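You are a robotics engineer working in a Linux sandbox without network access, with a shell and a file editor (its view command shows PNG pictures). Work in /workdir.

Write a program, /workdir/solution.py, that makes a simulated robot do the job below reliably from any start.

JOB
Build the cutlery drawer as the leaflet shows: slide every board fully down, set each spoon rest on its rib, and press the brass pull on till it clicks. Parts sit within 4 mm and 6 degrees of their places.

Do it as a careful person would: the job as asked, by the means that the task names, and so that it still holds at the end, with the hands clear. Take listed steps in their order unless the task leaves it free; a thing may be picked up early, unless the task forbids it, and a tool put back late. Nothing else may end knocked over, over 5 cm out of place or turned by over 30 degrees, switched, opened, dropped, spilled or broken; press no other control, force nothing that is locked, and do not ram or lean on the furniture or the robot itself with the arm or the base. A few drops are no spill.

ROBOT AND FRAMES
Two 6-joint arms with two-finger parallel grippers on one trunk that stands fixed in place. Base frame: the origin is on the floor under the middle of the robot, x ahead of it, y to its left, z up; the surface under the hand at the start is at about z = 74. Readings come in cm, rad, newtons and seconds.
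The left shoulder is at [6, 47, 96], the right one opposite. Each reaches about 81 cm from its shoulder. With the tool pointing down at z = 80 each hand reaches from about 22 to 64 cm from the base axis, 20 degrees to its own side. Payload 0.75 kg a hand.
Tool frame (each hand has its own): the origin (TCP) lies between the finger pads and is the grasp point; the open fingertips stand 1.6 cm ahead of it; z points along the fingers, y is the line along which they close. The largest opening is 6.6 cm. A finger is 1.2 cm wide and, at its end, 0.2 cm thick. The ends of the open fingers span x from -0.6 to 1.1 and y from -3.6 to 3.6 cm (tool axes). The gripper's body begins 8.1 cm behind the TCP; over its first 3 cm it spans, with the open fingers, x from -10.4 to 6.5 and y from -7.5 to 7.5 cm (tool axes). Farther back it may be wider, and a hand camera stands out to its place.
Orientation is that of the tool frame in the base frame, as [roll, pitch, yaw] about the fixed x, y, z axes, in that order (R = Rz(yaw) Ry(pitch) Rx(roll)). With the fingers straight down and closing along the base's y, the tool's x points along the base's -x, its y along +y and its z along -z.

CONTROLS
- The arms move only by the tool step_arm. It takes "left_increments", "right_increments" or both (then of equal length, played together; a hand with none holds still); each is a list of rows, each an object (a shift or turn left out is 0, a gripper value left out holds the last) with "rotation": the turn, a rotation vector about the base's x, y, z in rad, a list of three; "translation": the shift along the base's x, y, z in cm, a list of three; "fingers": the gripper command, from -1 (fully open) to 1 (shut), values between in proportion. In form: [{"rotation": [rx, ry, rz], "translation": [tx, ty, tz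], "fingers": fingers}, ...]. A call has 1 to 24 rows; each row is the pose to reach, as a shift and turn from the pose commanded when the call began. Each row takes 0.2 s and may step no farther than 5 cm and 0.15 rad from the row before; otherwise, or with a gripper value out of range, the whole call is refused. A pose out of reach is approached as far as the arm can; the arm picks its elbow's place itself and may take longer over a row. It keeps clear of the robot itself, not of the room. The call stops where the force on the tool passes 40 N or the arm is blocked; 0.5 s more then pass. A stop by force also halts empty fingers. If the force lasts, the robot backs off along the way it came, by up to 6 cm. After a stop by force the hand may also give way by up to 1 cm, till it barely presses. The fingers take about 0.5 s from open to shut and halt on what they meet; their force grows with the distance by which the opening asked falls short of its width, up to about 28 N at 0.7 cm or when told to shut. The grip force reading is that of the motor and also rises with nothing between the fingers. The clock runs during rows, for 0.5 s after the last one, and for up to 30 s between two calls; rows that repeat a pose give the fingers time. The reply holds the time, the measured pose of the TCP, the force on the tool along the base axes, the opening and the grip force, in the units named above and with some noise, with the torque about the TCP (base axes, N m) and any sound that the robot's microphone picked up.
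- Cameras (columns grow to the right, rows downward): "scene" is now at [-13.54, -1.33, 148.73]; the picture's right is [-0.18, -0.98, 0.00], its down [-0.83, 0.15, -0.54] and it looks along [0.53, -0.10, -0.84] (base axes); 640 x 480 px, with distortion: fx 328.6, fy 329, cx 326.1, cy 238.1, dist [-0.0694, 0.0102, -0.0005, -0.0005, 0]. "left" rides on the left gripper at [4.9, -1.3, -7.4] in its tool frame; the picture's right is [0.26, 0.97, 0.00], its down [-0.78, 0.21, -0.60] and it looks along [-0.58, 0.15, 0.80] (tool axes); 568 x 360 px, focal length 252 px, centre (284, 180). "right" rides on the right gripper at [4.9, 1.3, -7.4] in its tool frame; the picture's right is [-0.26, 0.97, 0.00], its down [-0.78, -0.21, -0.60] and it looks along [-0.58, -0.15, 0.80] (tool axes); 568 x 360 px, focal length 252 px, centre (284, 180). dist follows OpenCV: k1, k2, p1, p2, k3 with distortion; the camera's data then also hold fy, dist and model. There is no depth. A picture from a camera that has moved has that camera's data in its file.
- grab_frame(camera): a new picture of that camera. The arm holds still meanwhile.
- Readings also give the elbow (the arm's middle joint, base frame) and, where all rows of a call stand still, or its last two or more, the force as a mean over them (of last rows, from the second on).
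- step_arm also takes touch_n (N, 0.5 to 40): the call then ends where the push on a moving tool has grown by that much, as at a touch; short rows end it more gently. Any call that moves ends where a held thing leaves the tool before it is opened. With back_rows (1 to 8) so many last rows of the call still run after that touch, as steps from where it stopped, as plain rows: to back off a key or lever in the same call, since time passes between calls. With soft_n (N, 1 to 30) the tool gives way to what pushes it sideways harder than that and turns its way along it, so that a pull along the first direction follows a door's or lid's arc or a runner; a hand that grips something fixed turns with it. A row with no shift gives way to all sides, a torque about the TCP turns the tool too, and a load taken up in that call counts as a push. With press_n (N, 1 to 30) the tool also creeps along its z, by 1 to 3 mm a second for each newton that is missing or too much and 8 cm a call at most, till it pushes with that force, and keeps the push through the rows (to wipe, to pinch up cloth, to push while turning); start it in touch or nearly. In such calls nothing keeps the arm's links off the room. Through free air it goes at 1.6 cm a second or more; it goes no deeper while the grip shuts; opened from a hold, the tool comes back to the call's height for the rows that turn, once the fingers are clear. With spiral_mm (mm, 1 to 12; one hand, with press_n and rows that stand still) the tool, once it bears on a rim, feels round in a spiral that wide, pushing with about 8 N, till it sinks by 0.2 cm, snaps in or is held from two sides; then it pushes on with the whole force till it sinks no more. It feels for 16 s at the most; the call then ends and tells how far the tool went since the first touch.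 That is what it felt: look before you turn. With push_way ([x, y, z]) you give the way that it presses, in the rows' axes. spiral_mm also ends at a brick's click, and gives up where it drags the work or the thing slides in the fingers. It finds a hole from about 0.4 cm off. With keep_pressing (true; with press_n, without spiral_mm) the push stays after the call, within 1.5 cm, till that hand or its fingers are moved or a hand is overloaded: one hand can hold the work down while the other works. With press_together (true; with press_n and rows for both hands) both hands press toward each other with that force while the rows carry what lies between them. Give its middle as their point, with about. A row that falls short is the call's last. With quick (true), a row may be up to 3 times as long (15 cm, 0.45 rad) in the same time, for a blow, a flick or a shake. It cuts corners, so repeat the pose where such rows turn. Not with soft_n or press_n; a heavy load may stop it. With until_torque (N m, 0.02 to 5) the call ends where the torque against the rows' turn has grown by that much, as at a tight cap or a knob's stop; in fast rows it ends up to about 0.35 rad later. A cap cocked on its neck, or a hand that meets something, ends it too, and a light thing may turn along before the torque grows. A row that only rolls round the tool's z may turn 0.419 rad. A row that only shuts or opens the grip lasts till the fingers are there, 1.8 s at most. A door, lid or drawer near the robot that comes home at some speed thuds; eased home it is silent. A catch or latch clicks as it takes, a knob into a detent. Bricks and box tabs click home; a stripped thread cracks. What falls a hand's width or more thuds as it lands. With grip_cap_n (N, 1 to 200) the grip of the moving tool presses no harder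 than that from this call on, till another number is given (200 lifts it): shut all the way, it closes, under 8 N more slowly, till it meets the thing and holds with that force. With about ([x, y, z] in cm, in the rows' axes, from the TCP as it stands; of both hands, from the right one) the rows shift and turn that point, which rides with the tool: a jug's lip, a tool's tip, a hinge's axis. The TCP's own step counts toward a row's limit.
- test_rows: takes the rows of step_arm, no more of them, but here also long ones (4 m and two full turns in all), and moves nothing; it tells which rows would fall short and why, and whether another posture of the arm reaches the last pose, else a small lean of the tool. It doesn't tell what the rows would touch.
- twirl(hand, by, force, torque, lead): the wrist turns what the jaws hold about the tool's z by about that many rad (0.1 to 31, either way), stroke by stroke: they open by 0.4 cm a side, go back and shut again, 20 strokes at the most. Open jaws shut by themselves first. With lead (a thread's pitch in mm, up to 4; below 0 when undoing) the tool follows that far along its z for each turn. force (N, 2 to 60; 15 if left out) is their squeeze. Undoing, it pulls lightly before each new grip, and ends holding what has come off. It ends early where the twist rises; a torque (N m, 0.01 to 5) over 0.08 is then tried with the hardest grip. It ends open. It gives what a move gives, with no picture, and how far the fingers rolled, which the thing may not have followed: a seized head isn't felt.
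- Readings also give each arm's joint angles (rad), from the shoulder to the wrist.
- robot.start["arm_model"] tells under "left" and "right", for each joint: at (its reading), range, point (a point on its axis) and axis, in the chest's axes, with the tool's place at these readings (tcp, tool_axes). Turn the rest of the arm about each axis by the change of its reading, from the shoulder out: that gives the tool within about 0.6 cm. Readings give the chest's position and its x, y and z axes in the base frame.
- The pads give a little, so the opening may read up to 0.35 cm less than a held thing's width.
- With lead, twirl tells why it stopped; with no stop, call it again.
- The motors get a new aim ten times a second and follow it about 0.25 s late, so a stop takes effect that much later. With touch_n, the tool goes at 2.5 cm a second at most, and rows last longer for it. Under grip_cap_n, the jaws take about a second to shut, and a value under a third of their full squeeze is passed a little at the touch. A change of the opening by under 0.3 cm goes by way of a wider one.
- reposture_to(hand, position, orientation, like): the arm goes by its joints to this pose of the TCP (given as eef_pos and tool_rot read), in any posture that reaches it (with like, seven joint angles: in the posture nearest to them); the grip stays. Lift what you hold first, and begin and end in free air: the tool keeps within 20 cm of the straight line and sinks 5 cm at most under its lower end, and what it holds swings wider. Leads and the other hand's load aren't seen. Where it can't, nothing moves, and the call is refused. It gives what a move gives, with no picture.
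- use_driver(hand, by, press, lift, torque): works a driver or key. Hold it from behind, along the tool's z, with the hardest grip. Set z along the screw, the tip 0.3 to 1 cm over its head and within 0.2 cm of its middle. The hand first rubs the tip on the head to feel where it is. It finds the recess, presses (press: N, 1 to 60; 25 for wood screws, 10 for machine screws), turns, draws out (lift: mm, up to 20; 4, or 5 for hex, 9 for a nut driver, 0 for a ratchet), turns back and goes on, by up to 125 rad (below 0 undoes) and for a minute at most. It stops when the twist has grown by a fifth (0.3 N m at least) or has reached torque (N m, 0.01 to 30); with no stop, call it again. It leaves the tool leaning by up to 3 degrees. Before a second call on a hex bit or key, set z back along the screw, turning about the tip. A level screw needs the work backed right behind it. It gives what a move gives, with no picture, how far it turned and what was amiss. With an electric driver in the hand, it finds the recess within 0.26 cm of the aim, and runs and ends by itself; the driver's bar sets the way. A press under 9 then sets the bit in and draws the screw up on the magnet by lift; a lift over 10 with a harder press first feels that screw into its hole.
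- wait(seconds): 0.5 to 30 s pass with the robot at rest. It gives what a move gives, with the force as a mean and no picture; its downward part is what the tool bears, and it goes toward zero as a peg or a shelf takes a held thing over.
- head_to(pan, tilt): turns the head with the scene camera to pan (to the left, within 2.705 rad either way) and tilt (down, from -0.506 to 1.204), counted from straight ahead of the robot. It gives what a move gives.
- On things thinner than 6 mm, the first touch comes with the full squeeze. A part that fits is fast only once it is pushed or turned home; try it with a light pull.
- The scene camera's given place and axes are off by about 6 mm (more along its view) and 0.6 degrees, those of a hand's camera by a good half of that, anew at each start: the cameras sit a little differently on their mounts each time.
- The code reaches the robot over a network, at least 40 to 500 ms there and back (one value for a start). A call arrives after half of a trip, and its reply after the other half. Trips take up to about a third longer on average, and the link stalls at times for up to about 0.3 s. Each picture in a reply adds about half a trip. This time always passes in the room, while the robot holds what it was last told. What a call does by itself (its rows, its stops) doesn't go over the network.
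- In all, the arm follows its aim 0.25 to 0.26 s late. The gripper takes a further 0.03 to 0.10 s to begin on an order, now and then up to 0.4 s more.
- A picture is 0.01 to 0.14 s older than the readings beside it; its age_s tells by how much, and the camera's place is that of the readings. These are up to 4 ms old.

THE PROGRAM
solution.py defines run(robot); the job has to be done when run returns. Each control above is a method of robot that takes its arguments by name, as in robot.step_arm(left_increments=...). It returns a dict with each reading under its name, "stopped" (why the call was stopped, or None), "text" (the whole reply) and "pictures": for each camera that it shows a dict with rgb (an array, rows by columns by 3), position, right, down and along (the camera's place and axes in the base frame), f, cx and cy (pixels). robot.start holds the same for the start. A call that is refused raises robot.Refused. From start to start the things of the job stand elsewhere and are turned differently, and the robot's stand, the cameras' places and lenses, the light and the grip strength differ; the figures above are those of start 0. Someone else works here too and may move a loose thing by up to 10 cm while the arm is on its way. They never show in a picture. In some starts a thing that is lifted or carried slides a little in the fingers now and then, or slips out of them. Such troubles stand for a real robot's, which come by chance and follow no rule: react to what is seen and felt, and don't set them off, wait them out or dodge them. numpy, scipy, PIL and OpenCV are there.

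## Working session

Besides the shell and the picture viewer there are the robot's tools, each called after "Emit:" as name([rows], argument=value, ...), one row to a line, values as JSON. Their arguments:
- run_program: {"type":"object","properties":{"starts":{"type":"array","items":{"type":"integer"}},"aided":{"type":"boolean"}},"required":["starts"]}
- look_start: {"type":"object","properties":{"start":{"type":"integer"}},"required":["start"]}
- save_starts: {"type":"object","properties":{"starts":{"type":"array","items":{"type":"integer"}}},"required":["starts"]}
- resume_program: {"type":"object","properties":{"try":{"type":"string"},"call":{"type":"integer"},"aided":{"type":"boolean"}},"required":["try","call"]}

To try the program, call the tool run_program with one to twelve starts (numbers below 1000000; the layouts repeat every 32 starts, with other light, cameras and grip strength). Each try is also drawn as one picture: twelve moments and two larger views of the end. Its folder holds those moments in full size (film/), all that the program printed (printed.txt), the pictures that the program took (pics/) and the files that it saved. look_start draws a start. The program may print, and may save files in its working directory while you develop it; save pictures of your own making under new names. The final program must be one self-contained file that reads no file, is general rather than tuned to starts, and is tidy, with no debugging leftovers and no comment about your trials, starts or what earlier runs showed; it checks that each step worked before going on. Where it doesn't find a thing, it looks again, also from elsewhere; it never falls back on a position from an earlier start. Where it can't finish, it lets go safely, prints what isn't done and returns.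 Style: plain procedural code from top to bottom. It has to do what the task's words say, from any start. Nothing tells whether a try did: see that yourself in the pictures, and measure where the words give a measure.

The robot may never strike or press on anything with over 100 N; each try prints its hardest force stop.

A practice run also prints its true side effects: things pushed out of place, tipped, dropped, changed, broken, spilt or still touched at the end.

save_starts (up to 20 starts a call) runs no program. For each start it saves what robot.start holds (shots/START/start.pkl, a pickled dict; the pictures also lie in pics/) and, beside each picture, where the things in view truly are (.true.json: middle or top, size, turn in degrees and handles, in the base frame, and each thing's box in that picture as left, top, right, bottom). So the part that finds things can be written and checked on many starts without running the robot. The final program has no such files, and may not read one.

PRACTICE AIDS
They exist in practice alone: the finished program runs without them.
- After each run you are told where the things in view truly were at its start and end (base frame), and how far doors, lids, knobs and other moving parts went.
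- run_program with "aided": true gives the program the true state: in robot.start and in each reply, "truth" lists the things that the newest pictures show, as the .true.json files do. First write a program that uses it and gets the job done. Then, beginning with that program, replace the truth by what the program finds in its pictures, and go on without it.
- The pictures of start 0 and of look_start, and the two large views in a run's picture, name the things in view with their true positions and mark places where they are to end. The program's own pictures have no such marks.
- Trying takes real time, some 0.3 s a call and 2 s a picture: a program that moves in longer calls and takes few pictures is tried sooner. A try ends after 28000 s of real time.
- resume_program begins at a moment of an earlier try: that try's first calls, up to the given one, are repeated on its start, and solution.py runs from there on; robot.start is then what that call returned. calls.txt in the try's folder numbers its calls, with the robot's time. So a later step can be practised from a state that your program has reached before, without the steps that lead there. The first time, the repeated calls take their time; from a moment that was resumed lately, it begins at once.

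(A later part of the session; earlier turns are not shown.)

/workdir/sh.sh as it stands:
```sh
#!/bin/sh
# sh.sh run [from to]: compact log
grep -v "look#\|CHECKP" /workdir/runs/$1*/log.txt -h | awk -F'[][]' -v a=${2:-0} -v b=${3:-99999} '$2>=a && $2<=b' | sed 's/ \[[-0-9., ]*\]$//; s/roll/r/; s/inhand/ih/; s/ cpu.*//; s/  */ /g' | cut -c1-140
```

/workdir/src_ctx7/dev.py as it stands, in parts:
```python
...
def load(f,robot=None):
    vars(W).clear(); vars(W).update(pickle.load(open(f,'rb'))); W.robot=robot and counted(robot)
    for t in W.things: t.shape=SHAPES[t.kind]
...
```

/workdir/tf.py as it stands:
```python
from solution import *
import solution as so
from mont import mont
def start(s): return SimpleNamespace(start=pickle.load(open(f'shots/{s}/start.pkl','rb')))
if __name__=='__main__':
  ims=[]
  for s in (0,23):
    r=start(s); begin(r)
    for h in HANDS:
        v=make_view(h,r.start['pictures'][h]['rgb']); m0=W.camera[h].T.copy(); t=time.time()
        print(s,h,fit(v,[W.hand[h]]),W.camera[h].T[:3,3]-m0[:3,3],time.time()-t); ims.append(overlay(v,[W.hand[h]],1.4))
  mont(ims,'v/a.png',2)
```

```bash
cd /workdir; ./sh.sh 032_start8 1711 2360 | cut -c1-120; echo; ./sh.sh 032_start114 | grep  "WAY\|SHELL\|STOP\|SITS\|END\|SOUND" | cut -c1-100 | tail -50
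```

```text
[1711] WAY front right 0 [ 0. 0. -1. 0. 0. 7.2] 7.0 real 1982
[1725] pick -> True
[1737] bring<g x -1.5 y -6.4 -6.3 z 105.7 106.4 r -0.2 ih -0.2 sh 0.75
[1737] bring -> False
[1751] find scene shell 0.79/0.12 True [ 37. -11.] -145,-62,0,-164°
[1764] find left shell 0.74/0.12 True [ 37. -11.] -146,-62,0,-164°
[1764] inspect shell -> True
[1764] find_again shell -> True
[1780] bring<g x -2.9 y -4.8 -6.4 z 105.3 101.9 r -0.4 ih 0.1 sh 0.96
[1795] view_afresh<bring x 0.1 y -8.8 -7.9 z 43.9 43.4 r -0.1 ih 0.0 sh 0.93
[1795] bring -> True
[1798] put_front<put_in x 0.7 y 0.3 0.2 z 40.7 41.4 r -0.1 ih -0.0 sh 0.94
[1809] sink<put_front x -0.2 y 0.5 1.0 z 23.8 23.5 r -0.1 ih 0.1 sh 0.94
[1813] put_front<put_in x -0.1 y 0.8 0.8 z 25.1 14.8 r -0.3 ih 3.7 sh 0.90
[1819] withdraw<put_in x 0.5 y 0.1 1.1 z 61.9 53.2 r -0.2 ih 3.7 sh 0.93
[1822] hover<put_in x 1.0 y -7.1 -6.6 z 43.4 43.9 r -0.3 ih 3.7 sh 0.96
[1825] put_front<put_in x -1.2 y 0.6 -0.7 z 41.6 39.8 r -0.2 ih 3.8 sh 0.93
[1836] sink<put_front x -0.8 y 0.8 0.8 z 24.2 21.8 r 0.4 ih 4.1 sh 0.95
[1840] put_front<put_in x 0.0 y 0.6 0.3 z 25.2 15.4 r -0.2 ih 7.5 sh 0.93
[1845] withdraw<put_in x -0.7 y 1.9 0.3 z 61.2 49.9 r 0.3 ih 7.6 sh 0.96
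[1851] view_afresh<put_in x -0.7 y 1.9 -0.3 z 61.0 50.7 r 0.0 ih 7.3 sh 0.74
[1855] hover<put_in x 1.7 y -7.7 -7.2 z 42.9 44.4 r -0.0 ih 7.3 sh 0.78
[1858] put_front<put_in x -0.7 y 0.2 -1.9 z 41.3 39.0 r -0.2 ih 7.4 sh 0.75
[1869] sink<put_front x -0.5 y 0.4 -0.1 z 23.8 22.2 r 0.3 ih 7.2 sh 0.74
[1873] put_front<put_in x 0.2 y 0.7 1.1 z 24.8 15.2 r -0.0 ih 10.5 sh 0.69
[1878] withdraw<put_in x 0.3 y 1.4 0.2 z 61.0 49.9 r -0.2 ih 10.7 sh 0.70
[1881] hover<put_in x -0.8 y -7.9 -7.3 z 42.1 42.5 r -0.3 ih 10.8 sh 0.78
[1884] put_front<put_in x -1.7 y 1.0 -0.8 z 41.2 40.4 r 0.0 ih 10.9 sh 0.76
[1895] sink<put_front x -0.3 y 0.6 -0.3 z 24.5 23.8 r 0.8 ih 11.0 sh 0.72
[1899] put_front<put_in x 0.3 y 0.9 0.9 z 25.3 15.4 r 0.2 ih 14.4 sh 0.71
[1903] withdraw<put_in x -0.4 y 2.2 0.9 z 62.4 50.9 r 0.6 ih 14.5 sh 0.72
[1912] view_afresh<put_in x 0.1 y 1.7 0.7 z 62.2 51.9 r 0.5 ih 14.2 sh 0.87
[1916] hover<put_in x -0.1 y -8.3 -6.4 z 42.0 42.4 r 0.1 ih 14.2 sh 0.78
[1919] put_front<put_in x 0.3 y -1.2 -2.1 z 41.8 40.8 r 0.2 ih 14.2 sh 0.95
[1931] sink<put_front x -0.3 y 0.6 0.0 z 24.1 23.2 r 1.0 ih 14.1 sh 0.87
[1935] put_front<put_in x -0.2 y 1.1 0.8 z 25.2 15.8 r 0.1 ih 17.4 sh 0.87
[1940] withdraw<put_in x 0.2 y 0.9 0.6 z 59.9 50.1 r 0.0 ih 17.5 sh 0.83
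[1944] hover<put_in x 1.2 y -7.0 -6.6 z 42.7 44.6 r 0.0 ih 17.5 sh 0.79
[1947] put_front<put_in x -2.1 y 0.7 -0.0 z 41.7 39.5 r 0.1 ih 17.6 sh 0.96
[1959] sink<put_front x -0.5 y 1.0 0.9 z 23.5 24.7 r 0.8 ih 17.1 sh 0.88
[1963] put_front<put_in x -0.3 y 1.9 -1.0 z 26.0 15.6 r 0.1 ih 20.5 sh 0.84
[1968] withdraw<put_in x 0.4 y 1.9 -1.6 z 61.8 52.4 r 0.2 ih 20.3 sh 0.91
[1977] view_afresh<put_in x 0.1 y 1.9 -2.1 z 62.0 52.0 r 0.1 ih 20.6 sh 0.81
[1977] put_in -> False
[1981] bring<g x -0.7 y -8.2 -5.8 z 102.8 102.0 r -0.1 ih 20.4 sh 0.93
[1996] view_afresh<bring x -0.8 y -7.3 -5.6 z 44.3 44.0 r 0.1 ih 20.5 sh 1.09
[1996] bring -> True
[2000] put_front<put_in x -0.4 y -0.7 -1.5 z 40.3 39.6 r -0.0 ih 20.5 sh 1.06
[2011] sink<put_front x 0.2 y 0.1 -6.0 z 24.3 23.0 r 0.4 ih 20.8 sh 1.11
[2014] withdraw<put_in x 0.7 y 0.8 -7.4 z 52.0 51.4 r 0.5 ih 20.7 sh 0.83
[2018] hover<put_in x -0.2 y -8.6 -6.5 z 42.6 41.7 r -0.0 ih 20.8 sh 1.07
[2020] put_front<put_in x 0.3 y -0.5 0.1 z 39.7 41.6 r -0.1 ih 20.5 sh 1.09
[2032] sink<put_front x -0.2 y 1.8 0.4 z 23.9 24.7 r 0.8 ih 20.7 sh 1.08
[2032] STOP stopped in row 11 (right hand): the force on the tool passed its limit at 40 N (the readings are from after 
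[2035] put_front<put_in x 0.5 y 1.9 -1.9 z 22.3 18.1 r 0.4 ih 22.9 sh 0.73
[2040] withdraw<put_in x 0.1 y -2.1 -0.8 z 55.5 42.6 r 0.1 ih 24.2 sh 0.83
[2049] view_afresh<put_in x 0.3 y -2.1 -0.4 z 54.8 43.3 r 0.2 ih 23.9 sh 0.89
[2052] hover<put_in x -0.3 y -7.3 -5.9 z 42.0 42.5 r 0.2 ih 23.8 sh 0.85
[2054] put_front<put_in x -1.6 y 0.7 -1.0 z 41.3 39.6 r 0.3 ih 23.8 sh 0.90
[2066] sink<put_front x -0.1 y -0.1 0.3 z 23.6 22.9 r 0.7 ih 23.5 sh 0.82
[2066] STOP stopped in row 10 (right hand): the force on the tool passed its limit at 42 N (the readings are from after 
[2069] put_front<put_in x 0.4 y 1.1 -1.3 z 25.0 19.1 r 0.4 ih 26.2 sh 0.76
[2074] withdraw<put_in x 1.2 y 0.2 0.8 z 52.7 49.2 r 0.8 ih 25.3 sh 0.87
[2077] hover<put_in x -3.0 y -7.7 -7.9 z 41.4 37.4 r 0.1 ih 25.4 sh 0.86
[2082] hover<put_in x 0.6 y -7.3 -6.9 z 42.5 43.9 r 0.0 ih 25.4 sh 0.86
[2084] put_front<put_in x -0.6 y -0.4 0.8 z 41.1 39.9 r 0.4 ih 25.3 sh 0.88
[2096] sink<put_front x 0.3 y 0.1 0.4 z 23.3 24.3 r 0.6 ih 25.2 sh 0.82
[2096] STOP stopped in row 10 (right hand): the force on the tool passed its limit at 40 N (the readings are from after 
[2099] put_front<put_in x 8.6 y 1.0 -1.2 z 16.9 27.9 r 0.3 ih 25.2 sh 0.51
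[2104] withdraw<put_in x 2.2 y -0.5 -2.2 z 50.4 56.7 r 0.1 ih 25.2 sh 0.51
[2113] view_afresh<put_in x -3.8 y -2.2 -3.0 z 56.7 52.2 r 0.4 ih 27.0 sh 0.91
[2117] hover<put_in x -0.3 y -8.3 -9.2 z 42.3 42.0 r -0.1 ih 27.0 sh 1.05
[2119] put_front<put_in x 0.5 y 0.2 -0.3 z 40.7 40.9 r 0.2 ih 26.9 sh 1.03
[2131] sink<put_front x 1.0 y 0.3 0.1 z 24.1 25.6 r 0.7 ih 27.0 sh 0.97
[2131] STOP stopped in row 9 (right hand): the force on the tool passed its limit at 40 N (the readings are from after t
[2134] put_front<put_in x 0.7 y 1.4 -1.5 z 24.1 24.6 r 0.6 ih 29.1 sh 0.97
[2138] withdraw<put_in x -1.8 y -1.0 -4.7 z 48.7 46.4 r 0.4 ih 28.9 sh 1.05
[2142] hover<put_in x -1.1 y -7.9 -6.3 z 42.8 41.5 r -0.2 ih 28.8 sh 1.07
[2145] put_front<put_in x -1.3 y -0.0 0.7 z 42.2 39.7 r 0.3 ih 29.0 sh 1.03
[2156] sink<put_front x 0.3 y 0.9 0.8 z 25.6 25.6 r 0.6 ih 28.7 sh 0.98
[2156] STOP stopped in row 10 (right hand): the force on the tool passed its limit at 40 N (the readings are from after 
[2159] put_front<put_in x 0.7 y 1.6 -1.2 z 25.3 25.1 r 0.5 ih 30.8 sh 0.97
[2163] withdraw<put_in x -1.5 y -1.0 -3.2 z 47.5 46.4 r 0.2 ih 30.3 sh 1.06
[2169] view_afresh<put_in x -1.5 y -1.2 -3.7 z 48.0 46.6 r 0.3 ih 30.4 sh 0.82
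[2169] put_in -> False
[2185] set_down -> True
[2185] get_rid_of -> None
[2199] WAY front right 0 [ 0. 0. -1. 0. 0. 7.2] 7.3 real 2640
[2215] pick -> True
[2228] bring<g x -4.3 y -9.2 -9.6 z 102.6 96.9 r -0.2 ih 0.4 sh 0.83
[2241] view_afresh<bring x 1.6 y -7.1 -7.2 z 44.9 45.4 r -0.5 ih -0.1 sh 0.83
[2241] bring -> True
[2245] put_front<put_in x -1.0 y 1.1 0.4 z 42.2 40.8 r 0.1 ih 0.1 sh 0.81
[2257] sink<put_front x -0.5 y 0.6 0.8 z 24.4 23.0 r 0.4 ih 0.4 sh 0.83
[2262] put_front<put_in x -0.7 y 1.2 -0.1 z 23.9 6.6 r 0.2 ih 5.1 sh 0.76
[2267] withdraw<put_in x -7.3 y -6.1 -10.4 z 28.0 -1.0 r 0.7 ih 5.9 sh 0.57
[2275] hover<put_in x 0.5 y -11.5 -12.7 z 43.4 43.2 r -0.2 ih 5.9 sh 0.25
[2282] hover<put_in x 4.0 y -10.3 -10.1 z 44.0 46.5 r -0.1 ih 5.9 sh 0.21
[2289] hover<put_in x -0.6 y -9.1 -10.3 z 43.4 42.3 r -0.2 ih 5.9 sh 0.20
[2294] put_front<put_in x 1.4 y 1.0 0.1 z 41.8 42.5 r 0.3 ih 5.9 sh 0.51
[2308] sink<put_front x 0.4 y 1.0 1.7 z 24.3 23.7 r 0.3 ih 5.9 sh 0.51
[2313] put_front<put_in x -0.4 y 2.0 1.0 z 0.6 0.3 r 0.2 ih 5.9 sh 0.25
[2313] put_in -> True
[2321] leave -> None
[2324] SITS False [0.2 1.1 2.2 2.0 0.7 -0.0] 0.62 true in shell [17.91 0.07 4.5 ] tilt 2 est
[2348] press right -> None
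[2355] poke front -> None
[2355] SITS False [0.0 0.2 2.5 0.2 0.9 -0.2] 0.86 true in shell [17.91 0.07 4.5 ] tilt 1 est

[1900] STOP None ["right hand out of reach, approached as far as the arm can: row 1 (row 1: the arm 
[1902] STOP None ["right hand out of reach, approached as far as the arm can: row 1 (row 1: the arm 
[1904] STOP None ["right hand out of reach, approached as far as the arm can: row 1 (row 1: the arm 
[1905] STOP None ["right hand out of reach, approached as far as the arm can: row 1 (row 1: the arm 
[1907] STOP None ["right hand out of reach, approached as far as the arm can: row 1 (row 1: the arm 
[1975] STOP stopped in row 3 (right hand): the force on the tool passed its limit at 55 N (the readi
[1996] WAY front right 0 [-0.31 0. -0.95 0. 0. 7.12] 6.6 real 2402
[2109] STOP stopped in row 4 (right hand): the force on the tool passed its limit at 48 N (the readi
[2110] STOP stopped in row 12 (right hand): the force on the tool passed its limit at 40 N (the read
[2114] STOP stopped in row 13 (right hand): the force on the tool passed its limit at 40 N (the read
[2118] STOP stopped in row 14 (right hand): the force on the tool passed its limit at 44 N (the read
[2122] STOP stopped in row 13 (right hand): the force on the tool passed its limit at 40 N (the read
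[2125] STOP stopped in row 14 (right hand): the force on the tool passed its limit at 40 N (the read
[2129] STOP stopped in row 16 (right hand): the force on the tool passed its limit at 40 N (the read
[2152] STOP None ["right hand out of reach, approached as far as the arm can: row 4 (row 4: the arm 
[2154] STOP None ["right hand out of reach, approached as far as the arm can: row 1 (row 1: the arm 
[2156] STOP None ["right hand out of reach, approached as far as the arm can: row 1 (row 1: the arm 
[2157] STOP None ["right hand out of reach, approached as far as the arm can: row 1 (row 1: the arm 
[2158] STOP None ["right hand out of reach, approached as far as the arm can: row 1 (row 1: the arm 
[2160] STOP None ["right hand out of reach, approached as far as the arm can: row 1 (row 1: the arm 
[2164] STOP None ["right hand out of reach, approached as far as the arm can: row 1 (row 1: the arm 
[2166] STOP None ["right hand out of reach, approached as far as the arm can: row 1 (row 1: the arm 
[2167] STOP None ["right hand out of reach, approached as far as the arm can: row 1 (row 1: the arm 
[2169] STOP None ["right hand out of reach, approached as far as the arm can: row 1 (row 1: the arm 
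[2170] STOP None ["right hand out of reach, approached as far as the arm can: row 1 (row 1: the arm 
[2172] STOP None ["right hand out of reach, approached as far as the arm can: row 1 (row 1: the arm 
[2173] STOP None ["right hand out of reach, approached as far as the arm can: row 1 (row 1: the arm 
[2183] STOP None ["right hand out of reach, approached as far as the arm can: row 2 (row 2: the arm 
[2185] STOP None ["right hand out of reach, approached as far as the arm can: row 1 (row 1: the arm 
[2187] STOP None ["right hand out of reach, approached as far as the arm can: row 1 (row 1: the arm 
[2188] STOP None ["right hand out of reach, approached as far as the arm can: row 1 (row 1: the arm 
[2190] STOP None ["right hand out of reach, approached as far as the arm can: row 1 (row 1: the arm 
[2191] STOP None ["right hand out of reach, approached as far as the arm can: row 1 (row 1: the arm 
[2192] STOP None ["right hand out of reach, approached as far as the arm can: row 1 (row 1: the arm 
[2197] STOP None ["right hand out of reach, approached as far as the arm can: row 2 (row 2: the arm 
[2198] STOP None ["right hand out of reach, approached as far as the arm can: row 1 (row 1: the arm 
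[2200] STOP None ["right hand out of reach, approached as far as the arm can: row 1 (row 1: the arm 
[2201] STOP None ["right hand out of reach, approached as far as the arm can: row 1 (row 1: the arm 
[2203] STOP None ["right hand out of reach, approached as far as the arm can: row 1 (row 1: the arm 
[2204] STOP None ["right hand out of reach, approached as far as the arm can: row 1 (row 1: the arm 
[2206] STOP None ["right hand out of reach, approached as far as the arm can: row 1 (row 1: the arm 
[2240] STOP stopped in row 10 (right hand): the force on the tool passed its limit at 40 N (the read
[2251] STOP stopped in row 19 (right hand): the force on the tool passed its limit at 40 N (the read
[2256] STOP stopped in row 19 (right hand): the force on the tool passed its limit at 40 N (the read
[2261] STOP stopped in row 18 (right hand): the force on the tool passed its limit at 40 N (the read
[2266] STOP stopped in row 21 (right hand): the force on the tool passed its limit at 45 N (the read
[2272] STOP stopped in row 14 (right hand): the force on the tool passed its limit at 40 N (the read
[2282] STOP stopped in row 5 (right hand): the force on the tool passed its limit at 40 N (the readi
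[2290] STOP stopped in row 10 (right hand): the force on the tool passed its limit at 40 N (the read
[2799] END [('front', [0]), ('pull', [0])]
```

```bash
cd /workdir; ./sh.sh 032_start114 | grep -n "WAY front" | head -2;  ./sh.sh 032_start114 1500 1905 | grep -v "out of reach" | cut -c1-110 | tail -60; for s in 98 99 106 111 121 36 115 126; do echo == $s; t=$(./sh.sh 032_start$s | grep "WAY front" | head -1 | sed 's/\[\([0-9]*\)\].*/\1/'); ./sh.sh 032_start$s $t | grep "put_front\|withdraw\|SITS" | head -6| cut -c1-110; done
```

```text
186:[1458] WAY front right 0 [-0.31 0. -0.95 0. 0. 7.12] 6.5 real 1590
494:[1996] WAY front right 0 [-0.31 0. -0.95 0. 0. 7.12] 6.6 real 2402
[1781] hover<put_in x 3.4 y -11.2 -10.4 z 86.8 91.2 r -1.7 ih -43.7 sh 0.96
[1782] hover<put_in x 3.4 y -11.2 -10.4 z 86.8 91.1 r -1.7 ih -43.6 sh 0.96
[1784] put_front<put_in x 3.3 y -11.2 -10.4 z 86.9 91.1 r -1.7 ih -43.6 sh 0.96
[1785] sink<put_front x 3.2 y -11.2 -10.4 z 87.0 91.0 r -1.6 ih -43.6 sh 0.97
[1787] sink<put_front x 3.2 y -11.2 -10.3 z 87.0 90.9 r -1.6 ih -43.5 sh 0.97
[1788] sink<put_front x 3.2 y -11.2 -10.3 z 87.0 90.9 r -1.6 ih -43.5 sh 0.97
[1790] withdraw<put_in x 3.2 y -11.2 -10.3 z 87.0 90.9 r -1.6 ih -43.5 sh 0.97
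[1796] view_afresh<put_in x 3.2 y -11.1 -10.5 z 86.9 91.1 r -1.7 ih -43.6 sh 1.11
[1796] put_in -> False
[1808] bring<g x 4.0 y -1.3 -7.7 z 89.2 91.9 r -0.4 ih -43.4 sh 0.98
[1815] view_afresh<bring x 3.7 y -3.1 -8.6 z 87.5 91.7 r -0.5 ih -43.7 sh 0.84
[1815] bring -> True
[1817] hover<put_in x 3.6 y -3.5 -8.9 z 87.3 92.0 r -0.7 ih -43.8 sh 0.87
[1819] hover<put_in x 3.6 y -3.4 -9.4 z 87.3 91.8 r -0.8 ih -43.7 sh 0.88
[1820] hover<put_in x 3.5 y -3.8 -9.6 z 87.4 91.7 r -0.9 ih -43.7 sh 0.91
[1822] put_front<put_in x 3.4 y -3.8 -9.6 z 87.5 91.6 r -0.9 ih -43.7 sh 0.91
[1824] sink<put_front x 3.4 y -3.9 -9.9 z 87.6 91.6 r -1.0 ih -43.6 sh 0.93
[1825] sink<put_front x 3.3 y -4.0 -9.9 z 87.8 91.4 r -1.1 ih -43.6 sh 0.93
[1827] sink<put_front x 3.2 y -4.2 -10.0 z 87.8 91.3 r -1.2 ih -43.5 sh 0.92
[1828] withdraw<put_in x 3.0 y -4.2 -10.1 z 87.8 91.2 r -1.2 ih -43.5 sh 0.93
[1830] hover<put_in x 3.1 y -4.1 -10.3 z 87.7 91.3 r -1.2 ih -43.5 sh 0.93
[1831] hover<put_in x 3.1 y -4.0 -10.2 z 87.8 91.5 r -1.2 ih -43.6 sh 0.93
[1833] hover<put_in x 3.1 y -4.0 -10.3 z 87.8 91.5 r -1.2 ih -43.6 sh 0.93
[1834] put_front<put_in x 3.0 y -4.0 -10.5 z 88.0 91.3 r -1.2 ih -43.5 sh 0.92
[1836] sink<put_front x 3.0 y -4.0 -10.7 z 88.1 91.1 r -1.2 ih -43.4 sh 0.92
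[1838] sink<put_front x 3.0 y -4.1 -10.5 z 88.2 91.2 r -1.2 ih -43.4 sh 0.93
[1839] sink<put_front x 3.0 y -4.1 -10.3 z 88.2 91.3 r -1.2 ih -43.5 sh 0.92
[1841] withdraw<put_in x 2.9 y -4.1 -10.6 z 88.4 91.0 r -1.2 ih -43.4 sh 0.92
[1846] view_afresh<put_in x 3.0 y -4.2 -10.0 z 88.1 91.1 r -1.2 ih -43.4 sh 1.08
[1848] hover<put_in x 2.9 y -4.1 -10.1 z 87.9 91.2 r -1.1 ih -43.5 sh 1.07
[1850] hover<put_in x 3.1 y -4.1 -10.0 z 87.6 91.2 r -1.1 ih -43.5 sh 1.05
[1851] hover<put_in x 3.1 y -4.0 -9.9 z 87.5 91.1 r -1.1 ih -43.6 sh 1.07
[1853] put_front<put_in x 3.2 y -4.0 -9.9 z 87.4 91.1 r -1.1 ih -43.6 sh 1.07
[1854] sink<put_front x 3.3 y -4.0 -10.1 z 87.3 91.0 r -1.0 ih -43.6 sh 1.08
[1856] sink<put_front x 3.4 y -4.0 -9.9 z 87.0 90.9 r -1.0 ih -43.6 sh 1.09
[1857] sink<put_front x 3.4 y -3.9 -10.0 z 86.9 90.9 r -0.9 ih -43.6 sh 1.07
[1859] withdraw<put_in x 3.5 y -3.9 -10.0 z 86.8 90.9 r -0.9 ih -43.6 sh 1.08
[1860] hover<put_in x 3.4 y -3.9 -10.1 z 86.9 90.8 r -0.9 ih -43.6 sh 1.08
[1862] hover<put_in x 3.4 y -3.9 -10.0 z 86.8 90.8 r -0.9 ih -43.6 sh 1.07
[1863] hover<put_in x 3.5 y -4.0 -10.0 z 86.8 90.8 r -0.9 ih -43.6 sh 1.08
[1865] put_front<put_in x 3.5 y -3.9 -10.0 z 86.8 90.8 r -0.9 ih -43.6 sh 1.07
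[1866] sink<put_front x 3.5 y -3.9 -9.9 z 86.7 90.8 r -0.9 ih -43.7 sh 1.08
[1868] sink<put_front x 3.7 y -3.9 -9.5 z 86.5 90.8 r -0.8 ih -43.7 sh 1.07
[1869] sink<put_front x 3.6 y -3.9 -9.7 z 86.5 90.8 r -0.8 ih -43.7 sh 1.07
[1871] withdraw<put_in x 3.7 y -3.9 -9.7 z 86.5 90.8 r -0.9 ih -43.7 sh 1.07
[1882] view_afresh<put_in x 3.3 y -4.4 -9.5 z 87.2 90.6 r -0.9 ih -43.7 sh 0.93
[1885] hover<put_in x 3.3 y -4.3 -9.4 z 87.2 90.7 r -0.9 ih -43.7 sh 0.94
[1886] hover<put_in x 3.3 y -4.2 -9.4 z 87.3 90.7 r -0.9 ih -43.6 sh 0.94
[1888] hover<put_in x 3.3 y -4.3 -9.5 z 87.4 90.7 r -0.9 ih -43.6 sh 0.94
[1889] put_front<put_in x 3.4 y -4.3 -9.4 z 87.5 90.6 r -0.9 ih -43.6 sh 0.94
[1891] sink<put_front x 3.5 y -4.4 -9.6 z 87.6 90.6 r -0.8 ih -43.6 sh 0.94
[1892] sink<put_front x 3.5 y -4.4 -9.6 z 87.6 90.8 r -0.8 ih -43.6 sh 0.93
[1894] sink<put_front x 3.5 y -4.3 -9.6 z 87.7 90.9 r -0.8 ih -43.6 sh 0.94
[1896] withdraw<put_in x 3.4 y -4.2 -9.7 z 87.7 90.9 r -0.9 ih -43.6 sh 0.94
[1897] hover<put_in x 3.4 y -4.2 -9.7 z 87.7 91.0 r -0.9 ih -43.6 sh 0.95
[1899] hover<put_in x 3.4 y -4.3 -9.7 z 87.7 91.1 r -0.9 ih -43.6 sh 0.94
[1900] hover<put_in x 3.4 y -4.3 -9.8 z 87.8 91.2 r -0.9 ih -43.6 sh 0.93
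[1902] put_front<put_in x 3.4 y -4.4 -9.7 z 87.9 91.1 r -0.9 ih -43.6 sh 0.93
[1904] sink<put_front x 3.4 y -4.3 -9.7 z 87.9 91.1 r -0.9 ih -43.6 sh 0.93
[1905] sink<put_front x 3.4 y -4.3 -9.7 z 87.9 91.2 r -0.9 ih -43.6 sh 0.93
== 98
[1751] put_front<put_in x -2.2 y 0.5 0.4 z 41.4 40.3 r 0.1 ih -0.1 sh 1.37
[1762] sink<put_front x -0.7 y 1.3 -0.8 z 24.3 24.6 r 0.3 ih 0.2 sh 1.16
[1766] put_front<put_in x -0.4 y 0.3 -0.1 z 1.2 2.2 r -0.1 ih 0.1 sh 0.99
[1778] SITS True [-0.6 1.0 0.4 1.8 -0.1 0.0] 0.79 true in shell [17.92 0.07 4.3 ] tilt 2 est
[1909] SITS True [0.9 0.1 0.0 0.4 0.4 -0.1] 0.95 true in shell [19.43 0.22 7.6 ] tilt 3 est
== 99
[1577] put_front<put_in x 1.0 y 0.7 -0.5 z 41.0 41.1 r 0.2 ih -0.0 sh 1.12
[1588] sink<put_front x -0.4 y 1.2 0.1 z 24.5 23.2 r 0.6 ih -0.0 sh 0.91
[1592] put_front<put_in x 0.4 y 0.4 -0.6 z 1.2 0.4 r -0.2 ih 0.0 sh 0.91
[1604] SITS True [0.5 1.2 0.4 2.4 -0.1 -0.0] 0.77 true in shell [18.01 0.01 4.3 ] tilt 3 est
[1669] withdraw<put_in x 1.6 y 3.8 3.9 z 32.5 32.1 r 0.1 ih 3.8 sh 0.92
[1698] SITS True [-0.2 -0.2 -0.1 -0.3 1.7 0.2] 0.78 true in shell [19.41 -0.06 7.6 ] tilt 3 est
== 106
[2504] put_front<put_in x 0.5 y 0.8 0.7 z 42.4 41.5 r 0.1 ih -0.2 sh 0.95
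[2516] sink<put_front x 0.4 y 1.1 1.0 z 23.1 22.7 r 0.5 ih -0.4 sh 0.89
[2520] put_front<put_in x -0.2 y -0.4 0.2 z 0.8 1.2 r -0.3 ih -0.5 sh 0.90
[2532] SITS True [-0.0 1.5 0.3 2.6 -0.1 0.0] 0.78 true in shell [17.95 -0.05 4.3 ] tilt 3 est
[2625] SITS True [0.7 -0.1 -0.1 0.6 0.7 0.2] 0.87 true in shell [19.45 -0.06 7.6 ] tilt 3 est
== 111
[1646] put_front<put_in x 2.0 y -0.2 0.5 z 42.3 42.5 r -0.0 ih 0.2 sh 1.04
[1658] sink<put_front x 1.3 y 1.1 0.4 z 30.7 30.4 r 0.2 ih -0.1 sh 1.01
[1669] sink<put_front x 0.4 y 0.7 0.8 z 25.7 23.8 r 0.5 ih -0.1 sh 1.01
[1673] put_front<put_in x 0.6 y 0.3 0.2 z 2.8 3.6 r -0.1 ih -0.2 sh 1.04
[1682] SITS True [0.4 0.7 0.4 2.0 -0.1 0.0] 1.01 true in shell [17.95 0.08 4.3 ] tilt 3 est
[1780] SITS True [-0.4 -0.2 -0.3 0.3 -0.2 0.7] 0.92 true in shell [19.39 0.1 7.6 ] tilt 3 est
== 121
[2262] put_front<put_in x -2.6 y 0.4 0.5 z 37.4 33.7 r 0.4 ih 0.8 sh 0.95
[2273] sink<put_front x 0.4 y 0.9 0.5 z 25.4 25.8 r 0.7 ih 0.6 sh 0.94
[2278] put_front<put_in x 0.7 y -0.2 -0.8 z 2.7 0.8 r -0.3 ih 1.0 sh 0.77
[2289] SITS True [0.4 -0.1 1.5 0.1 0.3 -0.1] 0.74 true in shell [17.88 0.17 4.41] tilt 0 est
[2386] SITS True [0.7 -0.4 0.3 0.7 2.0 -0.1] 0.88 true in shell [19.3 0.21 7.7 ] tilt 1 est
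== 36
[1847] put_front<put_in x 1.2 y -0.7 -1.8 z 42.7 43.0 r 0.1 ih 0.2 sh 0.89
[1859] sink<put_front x -0.6 y 0.7 0.5 z 26.5 24.6 r 0.6 ih 0.3 sh 0.98
[1863] put_front<put_in x 0.7 y -0.1 -0.3 z 1.6 2.9 r -0.2 ih 0.3 sh 0.93
[1869] SITS True [0.4 1.4 0.3 2.6 -0.1 0.1] 0.71 true in shell [17.91 0.09 4.3 ] tilt 3 est
[1950] SITS True [0.1 -0.0 -0.1 0.2 -0.8 -0.5] 0.89 true in shell [19.41 0.06 7.6 ] tilt 3 est
== 115
[1771] put_front<put_in x -0.2 y -1.9 -1.1 z 39.1 39.0 r -0.2 ih 0.5 sh 0.96
[1783] sink<put_front x -0.4 y 0.6 0.3 z 25.2 24.6 r 0.6 ih 0.5 sh 0.97
[1787] put_front<put_in x 0.6 y -1.0 0.1 z 2.3 1.5 r -0.1 ih 0.7 sh 0.95
[1794] SITS True [0.3 -0.5 1.6 -0.1 0.4 0.1] 0.78 true in shell [17.9 0.14 4.41] tilt 0 est
[1888] SITS True [-0.1 -0.6 -0.7 0.1 -1.2 0.8] 0.85 true in shell [19.24 0.15 7.7 ] tilt 1 est
== 126
[2470] put_front<put_in x 2.0 y 0.8 0.2 z 41.1 40.8 r 0.3 ih 0.3 sh 0.96
[2481] sink<put_front x -0.4 y 0.5 0.5 z 24.8 23.0 r 0.7 ih -0.1 sh 0.96
[2485] put_front<put_in x 0.2 y 0.0 -0.6 z 2.2 -0.1 r -0.2 ih 0.5 sh 0.86
[2490] SITS True [0.5 0.5 0.1 1.8 -0.1 -0.1] 0.74 true in shell [17.86 0.16 4.3 ] tilt 3 est
[2572] SITS True [0.3 -0.1 -0.0 -0.0 2.3 0.6] 0.86 true in shell [19.38 0.09 7.6 ] tilt 3 est
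```

```bash
cd /workdir; ./sh.sh 032_start114 1440 1620 | cut -c1-110 | head -50; python - <<'E'
import json
for s in (8,18,2,3):
    th={}
    for c in ['scene','left','right']:
        for t in json.load(open(f'/workdir/shots/{s}/pics/000_{c}.true.json'))['things']: th[(t['name'],tuple(t['centre']))]=t
    print(s,[(t['name'][:8],t['centre'],t['yaw']) for t in th.values() if t['name'] in('drawer shell','drawer front')])
E
sed -n 1,160p src/b_shapes.py | grep -n -i -A14 "front\b" | head -70
```

```text
[1458] WAY front right 0 [-0.31 0. -0.95 0. 0. 7.12] 6.5 real 1590
[1472] pick -> True
[1492] bring<g x -0.8 y -7.8 -5.4 z 93.4 97.1 r 0.1 ih 0.1 sh 0.81
[1509] view_afresh<bring x -7.5 y -4.4 -6.3 z 61.5 53.3 r -0.3 ih 0.0 sh 0.29
[1516] view_afresh<bring x -5.5 y -3.2 -6.7 z 58.3 58.2 r -0.6 ih -1.7 sh 0.74
[1516] bring -> True
[1521] hover<put_in x -5.9 y -4.1 -7.0 z 50.6 46.2 r -0.6 ih -1.6 sh 0.61
[1526] hover<put_in x -2.7 y -3.3 -4.1 z 50.3 47.6 r 0.1 ih -1.5 sh 0.59
[1531] hover<put_in x -2.5 y -3.9 -4.2 z 50.1 48.3 r -0.1 ih -1.4 sh 0.57
[1535] put_front<put_in x -2.9 y -4.0 -5.2 z 51.1 47.2 r -1.2 ih -1.5 sh 0.77
[1548] sink<put_front x 1.9 y -6.6 -6.2 z 33.9 61.8 r -0.2 ih -9.7 sh 0.67
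[1561] sink<put_front x -2.3 y -8.6 -6.1 z 37.9 55.1 r 1.0 ih -9.7 sh 0.52
[1575] sink<put_front x 11.7 y -9.1 -2.4 z 4.8 94.3 r 3.2 ih -27.1 sh 0.76
[1580] withdraw<put_in x 29.2 y -18.3 -9.4 z 20.9 130.5 r 3.8 ih -29.0 sh 0.87
[1587] STOP stopped in row 13 (right hand): the force on the tool passed its limit at 41 N (the readings are f
[1590] hover<put_in x -3.2 y -24.4 -19.9 z 96.5 82.8 r -1.3 ih -29.0 sh 0.50
[1597] hover<put_in x 3.9 y -24.0 -16.1 z 52.3 90.4 r -2.3 ih -39.3 sh 0.74
[1597] STOP stopped in row 4 (right hand): the force on the tool passed its limit at 40 N (the readings are fr
[1599] hover<put_in x 2.2 y -26.1 -15.8 z 61.5 92.1 r -1.6 ih -39.7 sh 0.82
[1599] STOP stopped in row 9 (right hand): the force on the tool passed its limit at 40 N (the readings are fr
[1603] put_front<put_in x 0.9 y -28.3 -16.2 z 78.2 92.7 r -1.0 ih -40.6 sh 0.94
[1603] STOP stopped in row 12 (right hand): the force on the tool passed its limit at 40 N (the readings are f
[1606] sink<put_front x 0.5 y -28.4 -16.7 z 84.1 93.2 r 0.6 ih -41.2 sh 0.99
[1606] STOP stopped in row 11 (right hand): the force on the tool passed its limit at 40 N (the readings are f
[1610] sink<put_front x 0.4 y -29.8 -17.1 z 89.2 93.2 r 2.1 ih -41.6 sh 1.02
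[1610] STOP stopped in row 12 (right hand): the force on the tool passed its limit at 40 N (the readings are f
[1614] sink<put_front x 0.0 y -31.5 -17.1 z 95.1 94.4 r 4.1 ih -42.6 sh 1.07
[1614] STOP None ["right hand out of reach, approached as far as the arm can: row 6 (row 6: the arm would meet
[1616] withdraw<put_in x -1.3 y -36.9 -17.5 z 99.2 90.4 r 4.7 ih -42.8 sh 1.13
8 [('drawer s', [51.3, -5.0, 77.5], 90.0), ('drawer f', [52.5, -38.5, 78.8], -90.0)]
18 [('drawer s', [40.3, -3.5, 77.5], -95.0), ('drawer f', [42.5, -38.5, 78.8], -90.0)]
2 [('drawer s', [41.5, -4.3, 77.5], -92.0), ('drawer f', [61.8, -36.6, 78.2], 173.0)]
3 [('drawer s', [35.9, -2.8, 77.5], -94.0), ('drawer f', [64.0, -42.7, 78.2], -4.0)]
145:    'front': solid([(-13.4, 13.4, -0.76, 0.76, 0, 8.36, GREEN)]
146-                   + both([(9.43, 13.0, 0.76, 0.8, 2.15, 5.08, STEEL), (10.23, 12.17, 0.76, 1.34, 1.86, 5.08, STEEL)], 0),
147-                   both([(10.9, 11.5, 0.8, 1.34, 1.86, 5.0)], 0), [(-2.55, 2.55, -0.76, 0.76, 8.07, 8.36)]),
148-    'pull': solid([(-2.5, 2.5, -2.98, 0.98, 1.42, 1.6, BRASS), (-2.5, 2.5, -2.98, -2.78, 0.84, 1.42, BRASS)]
149-                  + both([(-2.5, 2.5, 0.78, 0.98, 0, 1.42, BRASS)], 1)),
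150-    'left rack': solid([(-7.7, 7.7, -9.55, 10.45, 0, 0.6, WALNUT)] + both([(6.3, 7.7, -9.55, 10.45, 0.6, 2, WALNUT)], 0)),
151-    'right rack': solid([(-6.7, 6.7, -6.75, 6.05, 0, 0.6, WALNUT)] + both([(5.3, 6.7, -6.75, 6.05, 0.6, 2, WALNUT)], 0)),
152-    'stand': solid([(-3.2, 3.2, -2.15, 2.15, 0, 0.4, WALNUT), (-3.0, 3.0, -0.5, 0.85, 0.4, 2.3, WALNUT)]),
153-    'leaflet': solid([(-21, 21, -0.2, 0.2, 0, 29.7, PAPER)]),
154-}
155-RACK_SLOTS = {'left rack': [('end board', 8.0), ('end board', 4.0), ('long divider', 0.0), ('long divider', -3.8),
156-                            ('long divider', -7.6)],
157-              'right rack': [('cross divider', 4.2), ('cross divider', 0.4)]}
158-LEAFLET_LEAN = pose(rot_x(np.radians(-26.5)))
159-
```

```bash
cd /workdir; cat lk.py; ./sh.sh 032_start114 | grep SHELL; for r in 8:1813 104:2134 114:1548; do s=${r%:*}; t=${r#*:}; grep "^\[$t\].*look#" runs/032_start$s/log.txt | head -2; done; ls runs/032_start8 | grep -v "^look\|^find\|^fresh" | head -30
```

```text
from tf import *
# usage: lk.py run:call[:raw] ... ; shows fits
ims=[];lab=[]; sc=float(os.environ.get('S',1.3))
for a in sys.argv[1:]:
    p=a.split(':'); import glob; v,w=relook(glob.glob(f'runs/{p[0]}*/look{int(p[1]):04d}.pkl')[0]) if '_' in p[0] else relook(glob.glob(f'runs/{p[0]}_*/look{int(p[1]):04d}.pkl')[0])
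    if 'pre' not in p: so._match(v,w)
    im=overlay(v,w,sc,5) if 'raw' not in p else cv2.resize(v.image[:,:,::-1].clip(0,255).astype(np.uint8),None,fx=sc,fy=sc,interpolation=cv2.INTER_CUBIC)
    ims.append(im); lab.append(a+' '+' '.join(f'{SHORT[t.kind]}{t.share*100:.0f}' for t in w if t.share is not None))
mont(ims,'v/a.png',int(os.environ.get('C',2)),labels=lab)
[331] SHELL [41. -4.] 139 goal [41. -4.] 139
[902] SHELL [39. -5.] 131 goal [39. -5.] 131
[1813]   look#787 right F24 S81 E61 L99 C83 C98 s2.1 m84 
[1813]   look#788 left F90 S80 E55 L84 L51 L88 C79 C64 s3.0 m77 
[2134]   look#958 right F27 S90 C92 E103 L91 s1.3 m94 
[2134]   look#959 left F88 S75 L99 C129 C93 E64 L70 L73 s4.7 m82 
[1548]   look#634 left F67 S95 E90 E71 L88 L91 L76 C97 C90 r55 r79 s2.7 m84 
calls.txt
ck_1.pkl
ck_10.pkl
ck_11.pkl
ck_11f0.pkl
ck_11f1.pkl
ck_11f2.pkl
ck_11f3.pkl
ck_11f4.pkl
ck_11f5.pkl
ck_2.pkl
ck_3.pkl
ck_4.pkl
ck_5.pkl
ck_6.pkl
ck_7.pkl
ck_7f0.pkl
ck_8.pkl
ck_9.pkl
ck_s.pkl
film
film.png
log.txt
pics
printed.txt
solution.py
```

```bash
cd /workdir; rm -f v/a.png; S=1.2 C=2 python lk.py 032_start8:788:raw 032_start8:787:raw 032_start104:959:raw 032_start114:634:raw
```

```text
(no output)
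```

View /workdir/v/a.png

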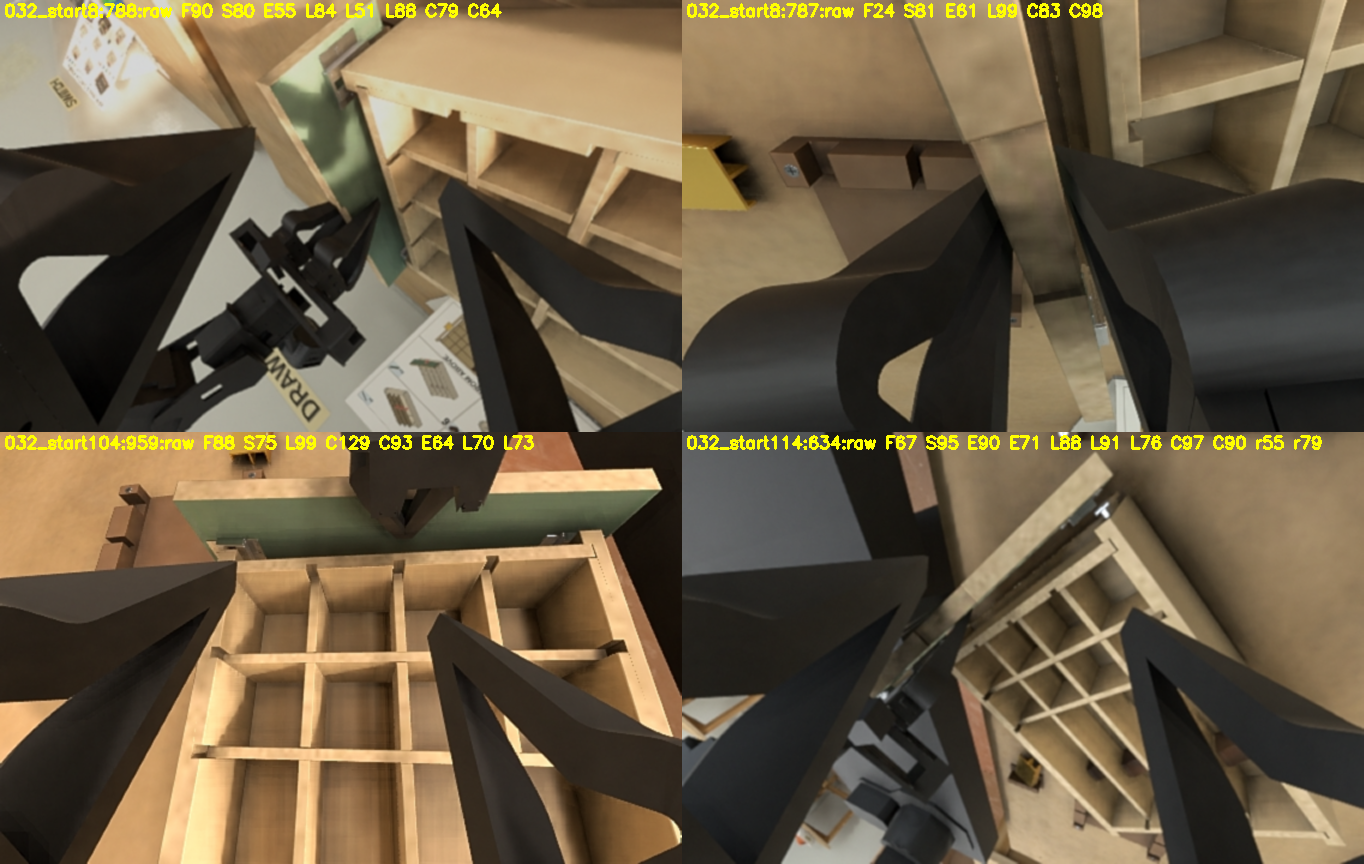

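```bash
cd /workdir; ./sh.sh 032_start119 150 | grep -v "pick -> True\|leave ->\|make_sure -> True\|way_aside\|better_shell" | cut -c1-110 | head -90
```

```text
[161] find right pull 0.91/0.08 True [ 24. -32.] -12,-5,-8,2°
[172] find right pull 0.79/0.01 True [ 25. -32.] -6,-2,-4,-1°
[181] find right pull 0.81/0.12 True [ 25. -34.] -9,-24,-6,180°
[187] find right pull 0.93/0.08 True [ 24. -33.] -11,-9,-8,1°
[187] inspect pull -> True
[200] find right spoon rest 0.92/0.12 True [ 56. -46.] -4,-6,-0,-1°
[200] inspect spoon rest -> True
[200] sh 0,-3,-0,-1° sp -2,-8,0,-0° sp -4,-4,-0,0° sp -6,-5,-0,1° fr -4,-5,0,-1° pu -11,-9,-8,1° sp -4,-6,-0,-
[200] missing [] edge 21.0 offs [array([ 16., -0., -4., -5., -28., -12.]), array([-15., 1., -3., 6., 28., 48.]
[206] WAY end board left 0 [ 0. 0. -1. -1.7 0. 4.2] 6.9 real 388
[231] bring<g x -3.5 y 0.5 -1.5 z 105.6 102.5 r 0.9 ih 0.7 sh 0.86
[240] view_afresh<bring x 0.1 y 0.6 2.1 z 71.4 70.7 r 0.1 ih 0.5 sh 0.90
[240] bring -> True
[252] sink<enter x 0.9 y 0.4 -0.2 z 49.5 57.5 r 0.3 ih -1.7 sh 0.92
[259] enter<g x 0.3 y 0.3 0.1 z 47.9 54.6 r 0.1 ih -1.8 sh 0.90
[259] enter -> True
[262] slide_down<put_board x 0.2 y 0.2 -0.1 z 41.8 42.1 r 0.1 ih -1.8 sh 0.87
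[266] slide_down<put_board x 1.4 y -0.2 -0.9 z 7.2 8.3 r -0.1 ih -1.7 sh 0.66
[268] centre<put_board x 0.5 y -0.2 -0.9 z 7.7 8.1 r -0.0 ih -1.7 sh 0.66
[271] put_in -> True
[280] SITS True [0.2 2.1 -0.3 2.2 -0.1 -0.1] 0.94 true in shell [-15.9 0.11 3.91] tilt 0 est
[330] slide_shell -> True
[330] SHELL [41. -3.] -120 goal [41. -3.] -120
[339] make_room -> False
[339] WAY end board left 1 [-0.59 0. -0.81 2.7 0. 3.89] 3.2 real 596
[401] bring<g x -1.4 y -2.8 -2.8 z 104.8 105.1 r -0.8 ih 0.3 sh 0.74
[411] view_afresh<bring x 0.1 y -0.4 1.3 z 67.5 69.0 r -0.4 ih -0.1 sh 0.89
[411] bring -> True
[422] sink<enter x 0.1 y 0.3 0.0 z 51.1 55.7 r -0.0 ih -0.8 sh 0.89
[422] enter -> True
[425] slide_down<put_board x -0.8 y 0.5 0.7 z 43.2 43.8 r 0.5 ih -1.2 sh 0.94
[425] STOP None ["left hand out of reach, approached as far as the arm can: row 7 (row 7: the arm would meet t
[428] slide_down<put_board x -1.0 y 0.1 1.0 z 29.3 28.6 r 0.7 ih -1.3 sh 0.95
[428] STOP None ["left hand out of reach, approached as far as the arm can: row 1 (row 1: the arm would meet t
[429] slide_down<put_board x -1.0 y 0.1 0.9 z 29.2 28.5 r 0.6 ih -1.3 sh 0.95
[434] withdraw<put_in x 1.4 y -0.3 1.3 z 54.8 59.0 r 0.1 ih -1.2 sh 0.93
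[439] hover<put_in x -1.7 y -0.2 -0.2 z 67.9 67.2 r -0.9 ih -1.0 sh 0.91
[450] sink<enter x -1.0 y 0.4 0.5 z 50.6 53.7 r -0.5 ih -1.7 sh 0.93
[450] enter -> True
[453] slide_down<put_board x -1.1 y 0.8 0.4 z 43.2 42.2 r 0.4 ih -1.9 sh 0.93
[453] STOP None ["left hand out of reach, approached as far as the arm can: row 7 (row 7: the arm would meet t
[455] slide_down<put_board x -1.2 y 0.2 0.4 z 33.5 31.7 r 0.3 ih -1.9 sh 0.93
[455] STOP None ["left hand out of reach, approached as far as the arm can: row 1 (row 1: the arm would meet t
[457] slide_down<put_board x -1.1 y 0.2 0.5 z 33.4 31.7 r 0.3 ih -1.9 sh 0.93
[462] withdraw<put_in x 0.9 y -0.3 0.1 z 56.5 57.3 r -0.2 ih -1.4 sh 0.91
[470] view_afresh<put_in x 0.7 y -0.1 1.3 z 58.4 58.8 r -0.2 ih -1.6 sh 0.79
[476] hover<put_in x -2.1 y 0.2 0.6 z 75.4 74.2 r -0.1 ih -1.6 sh 0.80
[488] sink<enter x 0.1 y 0.6 0.5 z 44.1 52.3 r -0.5 ih -3.1 sh 0.76
[488] enter -> True
[491] slide_down<put_board x -1.5 y 0.3 0.4 z 42.1 41.8 r -0.0 ih -3.3 sh 0.79
[491] STOP None ["left hand out of reach, approached as far as the arm can: row 5 (row 5: the arm would meet t
[493] slide_down<put_board x -1.6 y 0.2 0.4 z 36.0 34.8 r -0.4 ih -3.4 sh 0.77
[497] withdraw<put_in x 2.5 y -0.4 1.5 z 62.0 63.8 r -0.2 ih -3.2 sh 0.82
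[502] hover<put_in x -0.7 y -1.1 0.7 z 71.8 71.2 r -0.1 ih -3.3 sh 0.81
[514] sink<enter x -0.2 y 0.4 -0.0 z 44.1 51.0 r -0.9 ih -4.5 sh 0.78
[514] enter -> True
[517] slide_down<put_board x -1.4 y 1.3 0.4 z 43.4 43.7 r -0.4 ih -4.8 sh 0.78
[517] STOP None ["left hand out of reach, approached as far as the arm can: row 4 (row 4: the arm would meet t
[518] slide_down<put_board x -1.8 y 1.1 0.2 z 39.3 38.4 r -0.8 ih -5.1 sh 0.78
[523] withdraw<put_in x 3.5 y -1.3 -2.2 z 60.0 63.1 r -1.1 ih -4.9 sh 0.81
[528] view_afresh<put_in x 3.4 y -1.2 -1.2 z 60.8 64.3 r -1.0 ih -5.0 sh 0.77
[533] hover<put_in x 0.3 y 0.5 0.2 z 70.4 71.0 r -0.2 ih -5.0 sh 0.80
[545] sink<enter x -1.1 y 0.4 0.9 z 46.9 50.0 r -0.8 ih -5.6 sh 0.77
[545] enter -> True
[548] slide_down<put_board x -1.5 y 2.1 1.6 z 48.3 47.4 r 0.8 ih -6.2 sh 0.86
[548] STOP None ["left hand out of reach, approached as far as the arm can: row 4 (row 4: the arm would meet t
[550] slide_down<put_board x -1.2 y 2.1 1.6 z 43.7 42.2 r 0.8 ih -6.5 sh 0.90
[554] withdraw<put_in x 3.8 y -1.5 -1.0 z 59.4 62.1 r 0.2 ih -6.4 sh 0.92
[559] hover<put_in x 0.4 y -0.1 0.5 z 69.9 70.2 r 0.1 ih -6.4 sh 0.92
[571] sink<enter x -0.2 y 0.3 -0.0 z 47.4 49.6 r -1.2 ih -7.0 sh 0.80
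[571] enter -> True
[574] slide_down<put_board x -1.1 y 0.7 0.2 z 46.7 46.8 r -0.3 ih -7.4 sh 0.76
[574] STOP None ["left hand out of reach, approached as far as the arm can: row 4 (row 4: the arm would meet t
[575] slide_down<put_board x -1.1 y 0.7 0.7 z 44.0 44.0 r -0.7 ih -7.8 sh 0.74
[580] withdraw<put_in x 3.3 y -1.6 -1.8 z 58.9 61.9 r -0.9 ih -7.3 sh 0.74
[584] view_afresh<put_in x 2.9 y -1.5 -2.1 z 59.5 63.0 r -0.8 ih -7.4 sh 0.83
[584] put_in -> False
[599] bring<g x 8.4 y -6.5 -9.2 z 90.6 95.6 r -0.7 ih -7.1 sh 1.20
[606] view_afresh<bring x 4.4 y -7.4 -6.9 z 49.8 58.8 r -2.1 ih -7.7 sh 0.72
[606] bring -> True
[613] hover<put_in x 1.0 y -3.1 -2.6 z 64.6 66.4 r -0.4 ih -7.9 sh 0.78
[618] hover<put_in x -2.5 y 1.9 1.8 z 81.3 79.4 r 0.4 ih -8.2 sh 0.80
[620] hover<put_in x -0.4 y -1.1 0.2 z 63.6 65.5 r -0.6 ih -8.2 sh 0.77
[631] sink<enter x -0.5 y -0.0 0.1 z 44.8 55.3 r -0.9 ih -10.3 sh 0.74
[631] enter -> True
[634] slide_down<put_board x -0.6 y -0.0 0.8 z 52.9 58.7 r 0.6 ih -13.3 sh 0.79
[637] withdraw<put_in x 2.2 y -6.4 -1.7 z 81.2 86.3 r 0.9 ih -13.0 sh 0.80
[640] hover<put_in x -2.9 y -0.6 2.0 z 78.8 76.0 r 0.0 ih -13.1 sh 0.80
[642] hover<put_in x -0.5 y 1.6 2.4 z 70.0 70.7 r -0.2 ih -13.2 sh 0.81
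[642] STOP None ["left hand out of reach, approached as far as the arm can: row 24 (row 24: the arm would meet
```

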